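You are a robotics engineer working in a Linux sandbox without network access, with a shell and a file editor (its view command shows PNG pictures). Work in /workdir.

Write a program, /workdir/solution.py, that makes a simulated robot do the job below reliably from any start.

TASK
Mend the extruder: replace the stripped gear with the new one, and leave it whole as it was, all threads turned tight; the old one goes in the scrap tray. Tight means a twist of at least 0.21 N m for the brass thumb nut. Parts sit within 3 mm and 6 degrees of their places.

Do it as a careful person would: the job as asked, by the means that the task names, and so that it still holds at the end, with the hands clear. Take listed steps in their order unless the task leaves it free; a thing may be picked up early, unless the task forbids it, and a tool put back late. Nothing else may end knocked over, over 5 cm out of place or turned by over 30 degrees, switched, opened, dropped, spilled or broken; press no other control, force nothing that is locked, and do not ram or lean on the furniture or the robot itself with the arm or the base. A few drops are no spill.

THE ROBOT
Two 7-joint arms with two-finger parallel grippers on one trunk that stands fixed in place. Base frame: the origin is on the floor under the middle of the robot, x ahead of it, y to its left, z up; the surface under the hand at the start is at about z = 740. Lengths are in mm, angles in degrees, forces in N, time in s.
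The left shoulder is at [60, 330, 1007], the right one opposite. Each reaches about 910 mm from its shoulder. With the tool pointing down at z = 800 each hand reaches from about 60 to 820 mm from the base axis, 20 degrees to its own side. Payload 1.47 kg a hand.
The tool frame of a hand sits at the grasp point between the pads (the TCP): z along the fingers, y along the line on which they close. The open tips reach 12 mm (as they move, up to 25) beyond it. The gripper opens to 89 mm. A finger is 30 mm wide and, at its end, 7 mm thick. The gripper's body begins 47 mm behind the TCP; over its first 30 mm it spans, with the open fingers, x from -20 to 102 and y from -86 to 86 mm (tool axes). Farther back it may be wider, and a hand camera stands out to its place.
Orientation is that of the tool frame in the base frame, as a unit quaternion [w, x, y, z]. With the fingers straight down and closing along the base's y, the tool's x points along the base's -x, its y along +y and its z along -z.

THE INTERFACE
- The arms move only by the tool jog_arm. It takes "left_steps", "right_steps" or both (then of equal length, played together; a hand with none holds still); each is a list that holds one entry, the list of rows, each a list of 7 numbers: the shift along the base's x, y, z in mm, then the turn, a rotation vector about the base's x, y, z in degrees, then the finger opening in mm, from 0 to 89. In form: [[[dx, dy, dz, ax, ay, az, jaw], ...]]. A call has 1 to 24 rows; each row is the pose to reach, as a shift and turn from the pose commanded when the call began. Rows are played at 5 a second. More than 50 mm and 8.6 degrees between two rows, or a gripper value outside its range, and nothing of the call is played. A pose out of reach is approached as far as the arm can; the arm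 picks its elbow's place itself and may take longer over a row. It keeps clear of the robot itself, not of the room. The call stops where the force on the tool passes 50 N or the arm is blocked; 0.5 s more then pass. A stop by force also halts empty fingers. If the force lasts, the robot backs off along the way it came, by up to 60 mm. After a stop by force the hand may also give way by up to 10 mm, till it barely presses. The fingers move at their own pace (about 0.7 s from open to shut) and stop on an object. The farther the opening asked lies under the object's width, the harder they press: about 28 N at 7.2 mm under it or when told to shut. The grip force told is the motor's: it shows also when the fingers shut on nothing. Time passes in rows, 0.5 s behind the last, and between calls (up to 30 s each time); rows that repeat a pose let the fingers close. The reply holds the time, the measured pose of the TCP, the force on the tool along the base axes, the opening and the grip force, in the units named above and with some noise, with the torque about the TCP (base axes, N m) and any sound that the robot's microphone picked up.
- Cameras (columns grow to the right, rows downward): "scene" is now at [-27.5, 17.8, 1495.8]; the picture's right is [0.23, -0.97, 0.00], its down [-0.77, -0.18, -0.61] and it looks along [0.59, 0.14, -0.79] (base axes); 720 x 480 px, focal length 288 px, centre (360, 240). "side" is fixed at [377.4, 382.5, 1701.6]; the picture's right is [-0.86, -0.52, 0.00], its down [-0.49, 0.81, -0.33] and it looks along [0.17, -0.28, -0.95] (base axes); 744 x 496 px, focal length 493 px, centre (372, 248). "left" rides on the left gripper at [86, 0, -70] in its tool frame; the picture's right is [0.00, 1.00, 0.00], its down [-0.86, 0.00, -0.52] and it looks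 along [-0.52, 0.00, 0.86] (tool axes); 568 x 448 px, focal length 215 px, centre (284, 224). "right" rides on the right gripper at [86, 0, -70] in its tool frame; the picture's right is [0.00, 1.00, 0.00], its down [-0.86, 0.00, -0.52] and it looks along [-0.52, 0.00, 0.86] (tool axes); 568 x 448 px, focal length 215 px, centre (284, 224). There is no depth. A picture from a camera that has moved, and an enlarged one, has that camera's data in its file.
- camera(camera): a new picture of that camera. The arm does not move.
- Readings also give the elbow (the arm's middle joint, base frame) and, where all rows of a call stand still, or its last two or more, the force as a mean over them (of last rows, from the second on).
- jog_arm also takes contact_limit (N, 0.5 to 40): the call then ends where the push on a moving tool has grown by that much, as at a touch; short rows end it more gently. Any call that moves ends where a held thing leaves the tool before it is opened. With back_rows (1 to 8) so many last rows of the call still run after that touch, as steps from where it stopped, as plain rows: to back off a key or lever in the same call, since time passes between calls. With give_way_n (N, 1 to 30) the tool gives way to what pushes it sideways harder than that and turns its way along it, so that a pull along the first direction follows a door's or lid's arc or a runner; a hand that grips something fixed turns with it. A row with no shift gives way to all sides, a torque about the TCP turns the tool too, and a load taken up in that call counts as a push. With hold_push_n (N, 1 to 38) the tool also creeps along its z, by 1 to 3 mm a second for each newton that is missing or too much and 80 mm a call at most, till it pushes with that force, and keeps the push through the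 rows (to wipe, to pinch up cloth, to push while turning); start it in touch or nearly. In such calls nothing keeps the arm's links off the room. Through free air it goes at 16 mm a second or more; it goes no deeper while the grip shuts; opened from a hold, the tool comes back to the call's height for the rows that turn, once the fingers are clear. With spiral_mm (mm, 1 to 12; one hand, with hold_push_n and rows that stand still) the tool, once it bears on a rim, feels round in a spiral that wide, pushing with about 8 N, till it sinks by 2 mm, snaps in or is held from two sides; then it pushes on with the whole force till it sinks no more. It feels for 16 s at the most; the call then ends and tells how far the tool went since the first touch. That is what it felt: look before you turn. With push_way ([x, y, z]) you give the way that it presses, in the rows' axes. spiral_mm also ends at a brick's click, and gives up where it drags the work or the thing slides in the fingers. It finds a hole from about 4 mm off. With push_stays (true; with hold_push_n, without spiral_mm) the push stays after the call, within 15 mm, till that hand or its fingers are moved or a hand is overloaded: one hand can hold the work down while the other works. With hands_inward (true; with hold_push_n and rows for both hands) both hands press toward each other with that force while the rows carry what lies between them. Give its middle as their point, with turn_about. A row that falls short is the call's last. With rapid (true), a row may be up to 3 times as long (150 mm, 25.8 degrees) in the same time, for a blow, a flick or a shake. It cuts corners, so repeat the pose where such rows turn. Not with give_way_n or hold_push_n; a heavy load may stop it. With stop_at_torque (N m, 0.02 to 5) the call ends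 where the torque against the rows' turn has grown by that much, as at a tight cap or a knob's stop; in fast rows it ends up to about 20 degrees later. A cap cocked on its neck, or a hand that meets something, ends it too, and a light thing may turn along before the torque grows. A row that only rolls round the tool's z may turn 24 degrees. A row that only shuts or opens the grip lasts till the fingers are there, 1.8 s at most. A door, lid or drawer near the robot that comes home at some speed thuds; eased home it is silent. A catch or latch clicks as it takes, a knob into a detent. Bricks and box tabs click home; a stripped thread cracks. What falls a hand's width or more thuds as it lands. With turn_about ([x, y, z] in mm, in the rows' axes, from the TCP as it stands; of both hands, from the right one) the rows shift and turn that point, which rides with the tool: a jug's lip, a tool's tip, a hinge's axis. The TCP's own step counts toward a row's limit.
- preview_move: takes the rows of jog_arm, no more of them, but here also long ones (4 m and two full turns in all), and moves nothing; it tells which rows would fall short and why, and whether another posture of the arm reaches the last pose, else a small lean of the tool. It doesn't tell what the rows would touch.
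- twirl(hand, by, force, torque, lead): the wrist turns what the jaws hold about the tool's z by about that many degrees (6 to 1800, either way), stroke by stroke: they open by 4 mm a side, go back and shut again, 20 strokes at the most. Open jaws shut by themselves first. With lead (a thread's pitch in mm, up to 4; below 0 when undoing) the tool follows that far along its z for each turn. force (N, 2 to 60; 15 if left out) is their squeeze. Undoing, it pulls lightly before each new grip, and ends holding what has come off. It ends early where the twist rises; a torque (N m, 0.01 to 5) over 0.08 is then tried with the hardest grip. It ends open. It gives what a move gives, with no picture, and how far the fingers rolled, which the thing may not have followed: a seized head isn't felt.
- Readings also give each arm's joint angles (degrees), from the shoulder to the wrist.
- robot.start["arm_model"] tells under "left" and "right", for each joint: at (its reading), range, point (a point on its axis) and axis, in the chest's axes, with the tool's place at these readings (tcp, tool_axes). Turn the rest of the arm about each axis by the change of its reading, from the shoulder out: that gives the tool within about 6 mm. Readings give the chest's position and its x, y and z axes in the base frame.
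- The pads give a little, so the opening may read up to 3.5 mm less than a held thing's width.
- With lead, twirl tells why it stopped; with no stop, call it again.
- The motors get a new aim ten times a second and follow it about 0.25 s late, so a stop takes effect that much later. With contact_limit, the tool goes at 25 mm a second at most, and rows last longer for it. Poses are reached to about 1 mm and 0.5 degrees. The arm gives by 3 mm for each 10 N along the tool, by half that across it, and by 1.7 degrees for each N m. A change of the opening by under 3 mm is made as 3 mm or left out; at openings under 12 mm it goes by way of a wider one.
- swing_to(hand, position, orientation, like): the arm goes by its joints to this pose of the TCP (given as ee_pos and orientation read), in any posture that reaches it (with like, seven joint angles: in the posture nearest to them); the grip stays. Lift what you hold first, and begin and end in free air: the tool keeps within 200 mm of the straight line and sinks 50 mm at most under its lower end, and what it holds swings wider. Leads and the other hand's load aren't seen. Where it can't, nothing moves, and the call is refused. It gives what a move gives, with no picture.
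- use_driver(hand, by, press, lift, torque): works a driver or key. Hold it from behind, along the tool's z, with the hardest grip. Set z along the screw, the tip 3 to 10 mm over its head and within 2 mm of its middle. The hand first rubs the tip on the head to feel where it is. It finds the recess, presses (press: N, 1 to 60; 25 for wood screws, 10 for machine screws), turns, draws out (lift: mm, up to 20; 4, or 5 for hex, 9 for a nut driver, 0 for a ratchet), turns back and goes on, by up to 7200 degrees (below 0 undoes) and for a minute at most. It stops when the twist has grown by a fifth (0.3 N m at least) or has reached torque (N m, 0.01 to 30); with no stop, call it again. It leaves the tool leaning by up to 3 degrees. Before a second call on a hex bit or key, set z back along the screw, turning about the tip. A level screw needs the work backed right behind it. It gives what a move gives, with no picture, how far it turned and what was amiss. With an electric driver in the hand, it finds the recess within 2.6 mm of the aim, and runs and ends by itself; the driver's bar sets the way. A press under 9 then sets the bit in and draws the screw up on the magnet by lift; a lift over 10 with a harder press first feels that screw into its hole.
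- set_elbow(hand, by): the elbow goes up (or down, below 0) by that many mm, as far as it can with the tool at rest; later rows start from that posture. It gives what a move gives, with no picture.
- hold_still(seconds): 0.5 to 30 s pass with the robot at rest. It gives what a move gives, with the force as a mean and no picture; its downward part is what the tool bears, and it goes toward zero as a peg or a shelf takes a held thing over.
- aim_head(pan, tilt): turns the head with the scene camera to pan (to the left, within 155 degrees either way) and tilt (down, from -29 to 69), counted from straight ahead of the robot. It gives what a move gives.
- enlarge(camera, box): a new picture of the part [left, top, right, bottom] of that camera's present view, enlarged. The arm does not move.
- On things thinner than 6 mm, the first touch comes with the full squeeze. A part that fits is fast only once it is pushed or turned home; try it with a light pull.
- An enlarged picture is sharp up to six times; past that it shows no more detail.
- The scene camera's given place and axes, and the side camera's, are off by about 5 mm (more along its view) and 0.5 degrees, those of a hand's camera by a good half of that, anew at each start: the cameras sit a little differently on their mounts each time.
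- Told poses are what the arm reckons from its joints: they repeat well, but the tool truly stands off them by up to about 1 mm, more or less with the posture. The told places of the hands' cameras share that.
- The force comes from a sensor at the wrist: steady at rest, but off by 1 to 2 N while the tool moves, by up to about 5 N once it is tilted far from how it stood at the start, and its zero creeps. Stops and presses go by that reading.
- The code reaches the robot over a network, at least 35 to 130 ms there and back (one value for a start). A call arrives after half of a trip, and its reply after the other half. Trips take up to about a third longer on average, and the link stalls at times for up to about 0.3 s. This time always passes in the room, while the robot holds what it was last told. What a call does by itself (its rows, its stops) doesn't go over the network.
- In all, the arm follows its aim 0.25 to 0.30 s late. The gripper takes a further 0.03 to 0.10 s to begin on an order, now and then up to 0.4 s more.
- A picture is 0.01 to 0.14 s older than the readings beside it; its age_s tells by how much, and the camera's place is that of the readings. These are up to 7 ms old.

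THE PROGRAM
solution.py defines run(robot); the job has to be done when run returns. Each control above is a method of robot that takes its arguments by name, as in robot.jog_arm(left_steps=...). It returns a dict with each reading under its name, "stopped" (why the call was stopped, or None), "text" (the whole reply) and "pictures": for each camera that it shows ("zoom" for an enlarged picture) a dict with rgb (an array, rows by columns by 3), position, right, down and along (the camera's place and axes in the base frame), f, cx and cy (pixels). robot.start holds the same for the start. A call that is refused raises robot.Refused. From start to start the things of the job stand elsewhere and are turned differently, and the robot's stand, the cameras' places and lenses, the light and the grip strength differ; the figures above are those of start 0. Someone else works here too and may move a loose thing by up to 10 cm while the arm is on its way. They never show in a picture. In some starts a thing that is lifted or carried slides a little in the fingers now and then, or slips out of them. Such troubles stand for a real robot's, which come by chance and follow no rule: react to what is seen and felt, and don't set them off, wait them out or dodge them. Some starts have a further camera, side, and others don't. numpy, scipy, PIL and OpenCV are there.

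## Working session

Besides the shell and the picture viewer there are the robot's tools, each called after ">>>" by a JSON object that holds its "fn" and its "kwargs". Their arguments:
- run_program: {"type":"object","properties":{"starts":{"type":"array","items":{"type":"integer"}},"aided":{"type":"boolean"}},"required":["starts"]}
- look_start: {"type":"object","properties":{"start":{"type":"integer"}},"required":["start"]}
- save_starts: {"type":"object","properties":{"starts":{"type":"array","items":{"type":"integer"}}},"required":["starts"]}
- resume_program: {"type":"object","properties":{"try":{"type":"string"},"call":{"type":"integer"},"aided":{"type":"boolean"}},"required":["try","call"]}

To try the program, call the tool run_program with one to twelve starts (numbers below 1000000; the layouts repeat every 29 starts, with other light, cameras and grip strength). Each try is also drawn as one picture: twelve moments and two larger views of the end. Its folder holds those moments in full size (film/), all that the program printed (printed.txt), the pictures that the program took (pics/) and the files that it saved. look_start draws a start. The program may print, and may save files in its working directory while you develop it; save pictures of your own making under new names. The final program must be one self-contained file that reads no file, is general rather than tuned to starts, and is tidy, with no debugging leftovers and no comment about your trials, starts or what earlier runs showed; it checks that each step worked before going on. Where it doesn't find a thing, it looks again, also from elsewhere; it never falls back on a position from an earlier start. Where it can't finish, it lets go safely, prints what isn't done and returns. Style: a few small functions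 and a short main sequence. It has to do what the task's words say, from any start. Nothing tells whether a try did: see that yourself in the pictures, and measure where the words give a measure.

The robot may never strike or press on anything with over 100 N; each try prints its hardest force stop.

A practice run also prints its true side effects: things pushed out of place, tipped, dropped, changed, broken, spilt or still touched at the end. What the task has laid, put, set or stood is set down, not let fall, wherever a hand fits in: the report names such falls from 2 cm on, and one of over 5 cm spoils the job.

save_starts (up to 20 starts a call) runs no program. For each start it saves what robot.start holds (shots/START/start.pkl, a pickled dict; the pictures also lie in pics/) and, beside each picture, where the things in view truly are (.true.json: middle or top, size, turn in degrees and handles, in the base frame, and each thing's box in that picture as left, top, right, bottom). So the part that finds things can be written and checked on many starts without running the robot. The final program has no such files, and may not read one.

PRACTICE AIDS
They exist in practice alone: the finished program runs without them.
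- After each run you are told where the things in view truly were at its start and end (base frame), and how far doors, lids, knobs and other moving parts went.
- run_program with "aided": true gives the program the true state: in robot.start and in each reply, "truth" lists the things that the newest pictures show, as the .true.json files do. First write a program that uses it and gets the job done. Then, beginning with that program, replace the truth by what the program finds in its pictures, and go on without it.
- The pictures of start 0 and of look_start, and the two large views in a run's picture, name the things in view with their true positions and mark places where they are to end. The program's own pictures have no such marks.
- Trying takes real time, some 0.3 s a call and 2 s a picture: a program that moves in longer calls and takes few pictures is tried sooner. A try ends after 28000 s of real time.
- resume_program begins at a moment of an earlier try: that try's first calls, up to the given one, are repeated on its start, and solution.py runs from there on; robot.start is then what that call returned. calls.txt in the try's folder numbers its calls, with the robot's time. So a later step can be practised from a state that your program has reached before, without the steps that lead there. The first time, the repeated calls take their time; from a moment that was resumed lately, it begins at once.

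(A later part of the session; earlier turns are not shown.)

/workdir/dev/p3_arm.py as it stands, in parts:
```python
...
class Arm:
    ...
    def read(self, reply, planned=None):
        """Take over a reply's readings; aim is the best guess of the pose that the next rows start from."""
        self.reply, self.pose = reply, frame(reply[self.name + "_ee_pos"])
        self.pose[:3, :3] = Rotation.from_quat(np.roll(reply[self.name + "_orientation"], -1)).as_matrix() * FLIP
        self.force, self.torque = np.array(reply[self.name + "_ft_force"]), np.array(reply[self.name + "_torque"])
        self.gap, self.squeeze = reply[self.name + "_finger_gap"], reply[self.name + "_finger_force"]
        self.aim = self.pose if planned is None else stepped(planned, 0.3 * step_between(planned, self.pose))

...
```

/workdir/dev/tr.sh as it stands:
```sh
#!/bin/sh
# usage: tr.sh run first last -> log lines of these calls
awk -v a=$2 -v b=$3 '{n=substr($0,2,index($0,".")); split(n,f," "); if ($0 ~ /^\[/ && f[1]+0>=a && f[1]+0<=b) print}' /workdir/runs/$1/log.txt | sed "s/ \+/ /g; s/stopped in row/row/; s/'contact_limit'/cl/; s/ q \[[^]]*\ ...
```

```bash
cd /workdir; python - <<'EOF'
import re,glob,numpy as np
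for f in sorted(glob.glob('runs/021_start*/log.txt')+glob.glob('runs/016_start*/log.txt')):
    L=open(f).read().split('\n')
    for i,l in enumerate(L):
        if l.endswith('check_grasp') and 'moved' in L[i+1]:
            m=np.array(re.search(r'moved \[(.*?)\]',L[i+1]).group(1).split(),float); t=float(re.search(r'tilt ([\d.]+)',L[i+1]).group(1))
            if np.linalg.norm(m)>1.7 or t>2: print(f[5:16],re.sub(' +',' ',L[i+1])[:150])
        if 'spiral' in l or "'hold_push_n': 4" in l: print(f[5:16],re.sub(' +',' ',l)[:90])
EOF
grep -h "'hold_push_n': 5" runs/021_start*/log.txt | sed 's/ \+/ /g' | cut -c14-110
```

```text
016_start2/ [ 65 269.4] see thumb nut 1 0.82 [494.1 96.2 869.8] yaw -73.7 tilt 0.3 moved [0.1 1. 1.4] | true [495.0, 97.0] 869.0 yaw 89.0 tilt 0
021_start0/ [270 728.0] jog_arm left {'hold_push_n': 6, 'spiral_mm': 3} [533.1 163.7 884. ] F [ 0. -0.
021_start0/ [298 925.0] jog_arm left {'hold_push_n': 6, 'spiral_mm': 3} [532.5 17.4 883. ] F [ 5.5 -9.
021_start1/ [ 76 439.7] see thumb nut 1 0.86 [574.4 263.2 865.8] yaw -99.0 tilt 0.4 moved [ 0.6 2.2 -2.2] | true [574.0, 263.0] 865.0 yaw -116.0 tilt 0
021_start11 [ 70 302.1] see thumb nut 1 0.90 [687.9 259.9 865.6] yaw -109.0 tilt 0.4 moved [-0. 0.4 -2.7] | true [688.0, 259.0] 864.0 yaw -111.0 tilt 0
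021_start12 [103 614.9] see thumb nut 2 0.93 [432.7 20.3 866. ] yaw -1.4 tilt 0.7 moved [-0.3 0.2 -2.4] | true [433.0, 20.0] 865.0 yaw -3.0 tilt 1
021_start12 [227 791.6] see new gear 0.46 [532.9 96.4 870.8] yaw 89.4 tilt 0.2 moved [-0.3 0.1 2.2] | true [533.0, 96.0] 870.0 yaw -60.0 tilt 0
021_start13 [233 721.0] jog_arm right {'hold_push_n': 6, 'spiral_mm': 3} [532. -5.5 857.5] F [-0.3 0.3
021_start14 [109 667.6] see thumb nut 2 0.93 [531.5 -28.7 867.5] yaw -16.6 tilt 0.6 moved [-1.2 0.7 -1.7] 
021_start3/ [237 748.1] jog_arm left {'hold_push_n': 6, 'spiral_mm': 3} [582.1 46.1 857.4] F [-0.3 -0.
021_start4/ [ 97 517.2] see thumb nut 2 0.91 [482.7 20.8 866.5] yaw 22.3 tilt 0.3 moved [ 0.2 0.1 -1.8] | true [483.0, 20.0] 865.0 yaw 156.0 tilt 0
021_start7/ [ 70 288.9] see thumb nut 1 0.90 [523.2 211.4 867.4] yaw -97.8 tilt 0.6 moved [ 0.2 1.4 -1.6] | true [522.0, 211.0] 866.0 yaw 80.0 tilt 1
og_arm left {'hold_push_n': 5} [533.1 163.7 883.9] F [-0.5 0.6 3.8] T [0.09, 0.19, 0.02] gap 27.3
og_arm left {'hold_push_n': 5} [532.4 17.4 883. ] F [ 4.9 -9.1 4.4] T [-0.1, -0.04, 0.0] gap 27.5
og_arm left {'hold_push_n': 5} [582.6 163.7 884.9] F [-1.8 0.9 5.7] T [0.12, 0.11, -0.04] gap 27.
jog_arm left {'hold_push_n': 5} [582.6 16.7 883.9] F [-1.5 0.8 5. ] T [0.12, 0.12, -0.05] gap 27.
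og_arm left {'hold_push_n': 5} [632.8 113.4 884.6] F [-0.5 1.1 4.3] T [-0.05, 0.12, 0.02] gap 27.
jog_arm right {'hold_push_n': 5} [633. -34.3 884.6] F [-1. -1. 4.5] T [-0.01, 0.1, 0.0] gap 28.0 
og_arm left {'hold_push_n': 5} [533.2 163.6 884.6] F [-1.6 0.9 4.3] T [0.06, 0.01, 0.03] gap 27.2
jog_arm left {'hold_push_n': 5} [533.2 17.6 884.4] F [-1.2 1. 4.8] T [0.05, -0.02, 0.0] gap 28.2 
og_arm left {'hold_push_n': 5} [533.1 63.9 884.6] F [-1.2 1.1 4.1] T [0.08, 0.04, -0.02] gap 27.2
og_arm right {'hold_push_n': 5} [532.3 -83.5 883.7] F [-0.7 -1.3 4.7] T [-0.08, 0.06, -0.04] gap 
og_arm left {'hold_push_n': 5} [583. 112.9 883.8] F [-2.3 1.6 5.6] T [0.02, 0.0, -0.01] gap 27.2 
jog_arm right {'hold_push_n': 5} [582.6 -33.8 884.5] F [-1.5 -1.8 4.8] T [-0.01, 0.05, 0.0] gap 2
og_arm left {'hold_push_n': 5} [533.6 113.6 883.9] F [-2.5 1.8 4.2] T [-0.07, -0.1, 0.01] gap 27.
jog_arm right {'hold_push_n': 5} [533.1 -32.1 884.7] F [-0.9 -1.5 4.8] T [-0.05, 0.11, 0.01] gap 
```

```bash
cd /workdir; dev/tr.sh 021_start0 265 272 170; dev/tr.sh 021_start0 294 299 170; dev/tr.sh 021_start13 227 236 170; dev/tr.sh 021_start3 232 239 170
```

```text
[265 716.6] left [533.6 162.6 897.7] F [ 0.5 -0.4 -0.5] gap 28.1 24.0
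[265 716.6] check_grasp
[266 716.6] see thumb nut 1 0.91 [533.5 162.4 869.3] yaw 91.9 tilt 0.3 moved [ 0.2 -0.2 0.9] | true [533.0, 163.0] 868.0 yaw 90.0 tilt 0
[266 716.6] grasp thumb nut 1 [-0.2 -0.2] [ -0.2 0.1 -28.4] yaw -0.5 tilt 0.3
[267 717.7] left [533.5 162.7 897.6] F [ 0.6 -0.2 -0.5] gap 28.1 23.7
[268 718.6] left [533.4 163.2 890.9] F [ 0.5 -0.3 -0.5] gap 28.1 23.9
[269 720.9] left {cl: 8} [533.6 163.3 885.1] F [-1. 1.5 5.6] gap 27.3 27.5
[270 728.0] left {'hold_push_n': 6, 'spiral_mm': 3} [533.1 163.7 884. ] F [ 0. -0.3 0. ] gap 27.3 27.7 ['the left tool went since the first touch: [-0.3, 0.4, -1.1]', 'ro
[271 729.1] left {cl: 8} [533.1 163.7 883.9] F [-0.6 0.6 3.7] gap 27.3 27.0
[272 730.3] left {'hold_push_n': 5} [533.1 163.7 883.9] F [-0.5 0.6 3.8] gap 27.3 27.7
[294 904.5] see thumb nut 2 0.91 [533.1 16.4 869.6] yaw 91.8 tilt 0.2 moved [-0. -0.9 0.8] | true [533.0, 17.0] 868.0 yaw 90.0 tilt 0
[294 904.5] grasp thumb nut 2 [ 0.2 -0. ] [ -0.7 0.2 -28.6] yaw -0.3 tilt 0.2
[295 905.5] left [532.9 16.9 898.1] F [ 0.4 -0.4 -0.6] gap 28.1 23.9
[296 906.5] left [532.5 17.6 891.3] F [ 0.5 -0.6 -0.5] gap 28.1 24.0
[297 908.3] left {cl: 8} [533.1 16.5 885.2] F [-0.7 -0.7 4.3] gap 28.1 23.7
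[298 925.0] left {'hold_push_n': 6, 'spiral_mm': 3} [532.5 17.4 883. ] F [ 5.5 -9.4 2.5] gap 27.5 22.7 ['the left tool went since the first touch: [-0.3, 0.8, -2.0]']
[299 926.0] left {cl: 8} [532.4 17.4 883. ] F [ 4.5 -8.5 5.7] gap 27.5 23.0
[227 711.9] right [417.4 9.5 895. ] F [-0.1 0.7 0.8] gap 14.3 22.4
[227 711.9] slide_on bushing
[228 713.3] right [534.1 -6.1 895.1] F [-0.2 0.3 0.5] gap 14.3 23.3
[228 713.3] check_grasp
[229 713.3] see bushing 0.88 [534.3 -6.1 868.8] yaw 2.8 tilt 0.6 moved [ 0.4 -0.6 -0.4] | true [534.0, -5.0] 868.0 yaw -82.0 tilt 0
[229 713.3] grasp bushing [-0.4 0.2] [ -0.1 0.2 -26.3] yaw 100.4 tilt 0.5
[230 714.5] right [532.7 -5.1 895.3] F [-0.1 0.6 1.1] gap 14.3 22.8
[231 715.5] right [532. -5.2 875.9] F [0.1 0.7 1. ] gap 14.3 23.2
[232 717.3] right {cl: 8} [532.5 -5.4 871.4] F [-0.5 0.6 0.9] gap 14.3 23.3 ['row 6 (right hand): CONTACT']
[233 721.0] right {'hold_push_n': 6, 'spiral_mm': 3} [532. -5.5 857.5] F [-0.3 0.3 1.5] gap 14.3 23.0 ['the right tool went since the first touch: [-0.6, -0.3, -14.0]', '
[234 722.0] right {cl: 8} [532.1 -5.5 857.5] F [-0.4 0.4 3.5] gap 14.3 23.0
[235 723.2] right [532.1 -5.3 856.5] F [-0.4 0.6 1.3] gap 26.9 0.1
[236 724.3] right [532.1 -4.6 895.1] F [-0.2 0.4 1. ] gap 26.9 0.0
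[232 736.8] left [583.1 46.2 894.5] F [-0.7 -0.4 -0.4] gap 14.5 23.3
[232 736.8] check_grasp
[233 736.8] see bushing 0.95 [583.3 45.8 868.6] yaw -2.2 tilt 0.7 moved [ 0.4 -0.2 0.6] | true [583.0, 46.0] 868.0 yaw -108.0 tilt 0
[233 736.8] grasp bushing [0.5 0. ] [ -0.5 -0.2 -25.9] yaw -87.8 tilt 0.5
[234 738.1] left [583.1 45.8 895.3] F [-0.4 -0.4 -0.3] gap 14.5 23.3
[235 739.2] left [583. 45.5 875.3] F [-0.4 -0.6 0. ] gap 14.5 23.4
[236 741.1] left {cl: 8} [583.2 46.3 871. ] F [-0.5 -0.3 -0.6] gap 14.5 22.9 ['row 6 (left hand): CONTACT']
[237 748.1] left {'hold_push_n': 6, 'spiral_mm': 3} [582.1 46.1 857.4] F [-0.3 -0.8 0.3] gap 14.5 23.1 ['the left tool went since the first touch: [-1.0, 0.2, -0.3]', 'ro
[238 749.2] left {cl: 8} [582.1 46.2 857.4] F [-0.9 -0.2 2.4] gap 14.5 22.5
[239 750.5] left [582.1 46.2 856.4] F [-0.7 -0.7 0.1] gap 26.8 0.0
```

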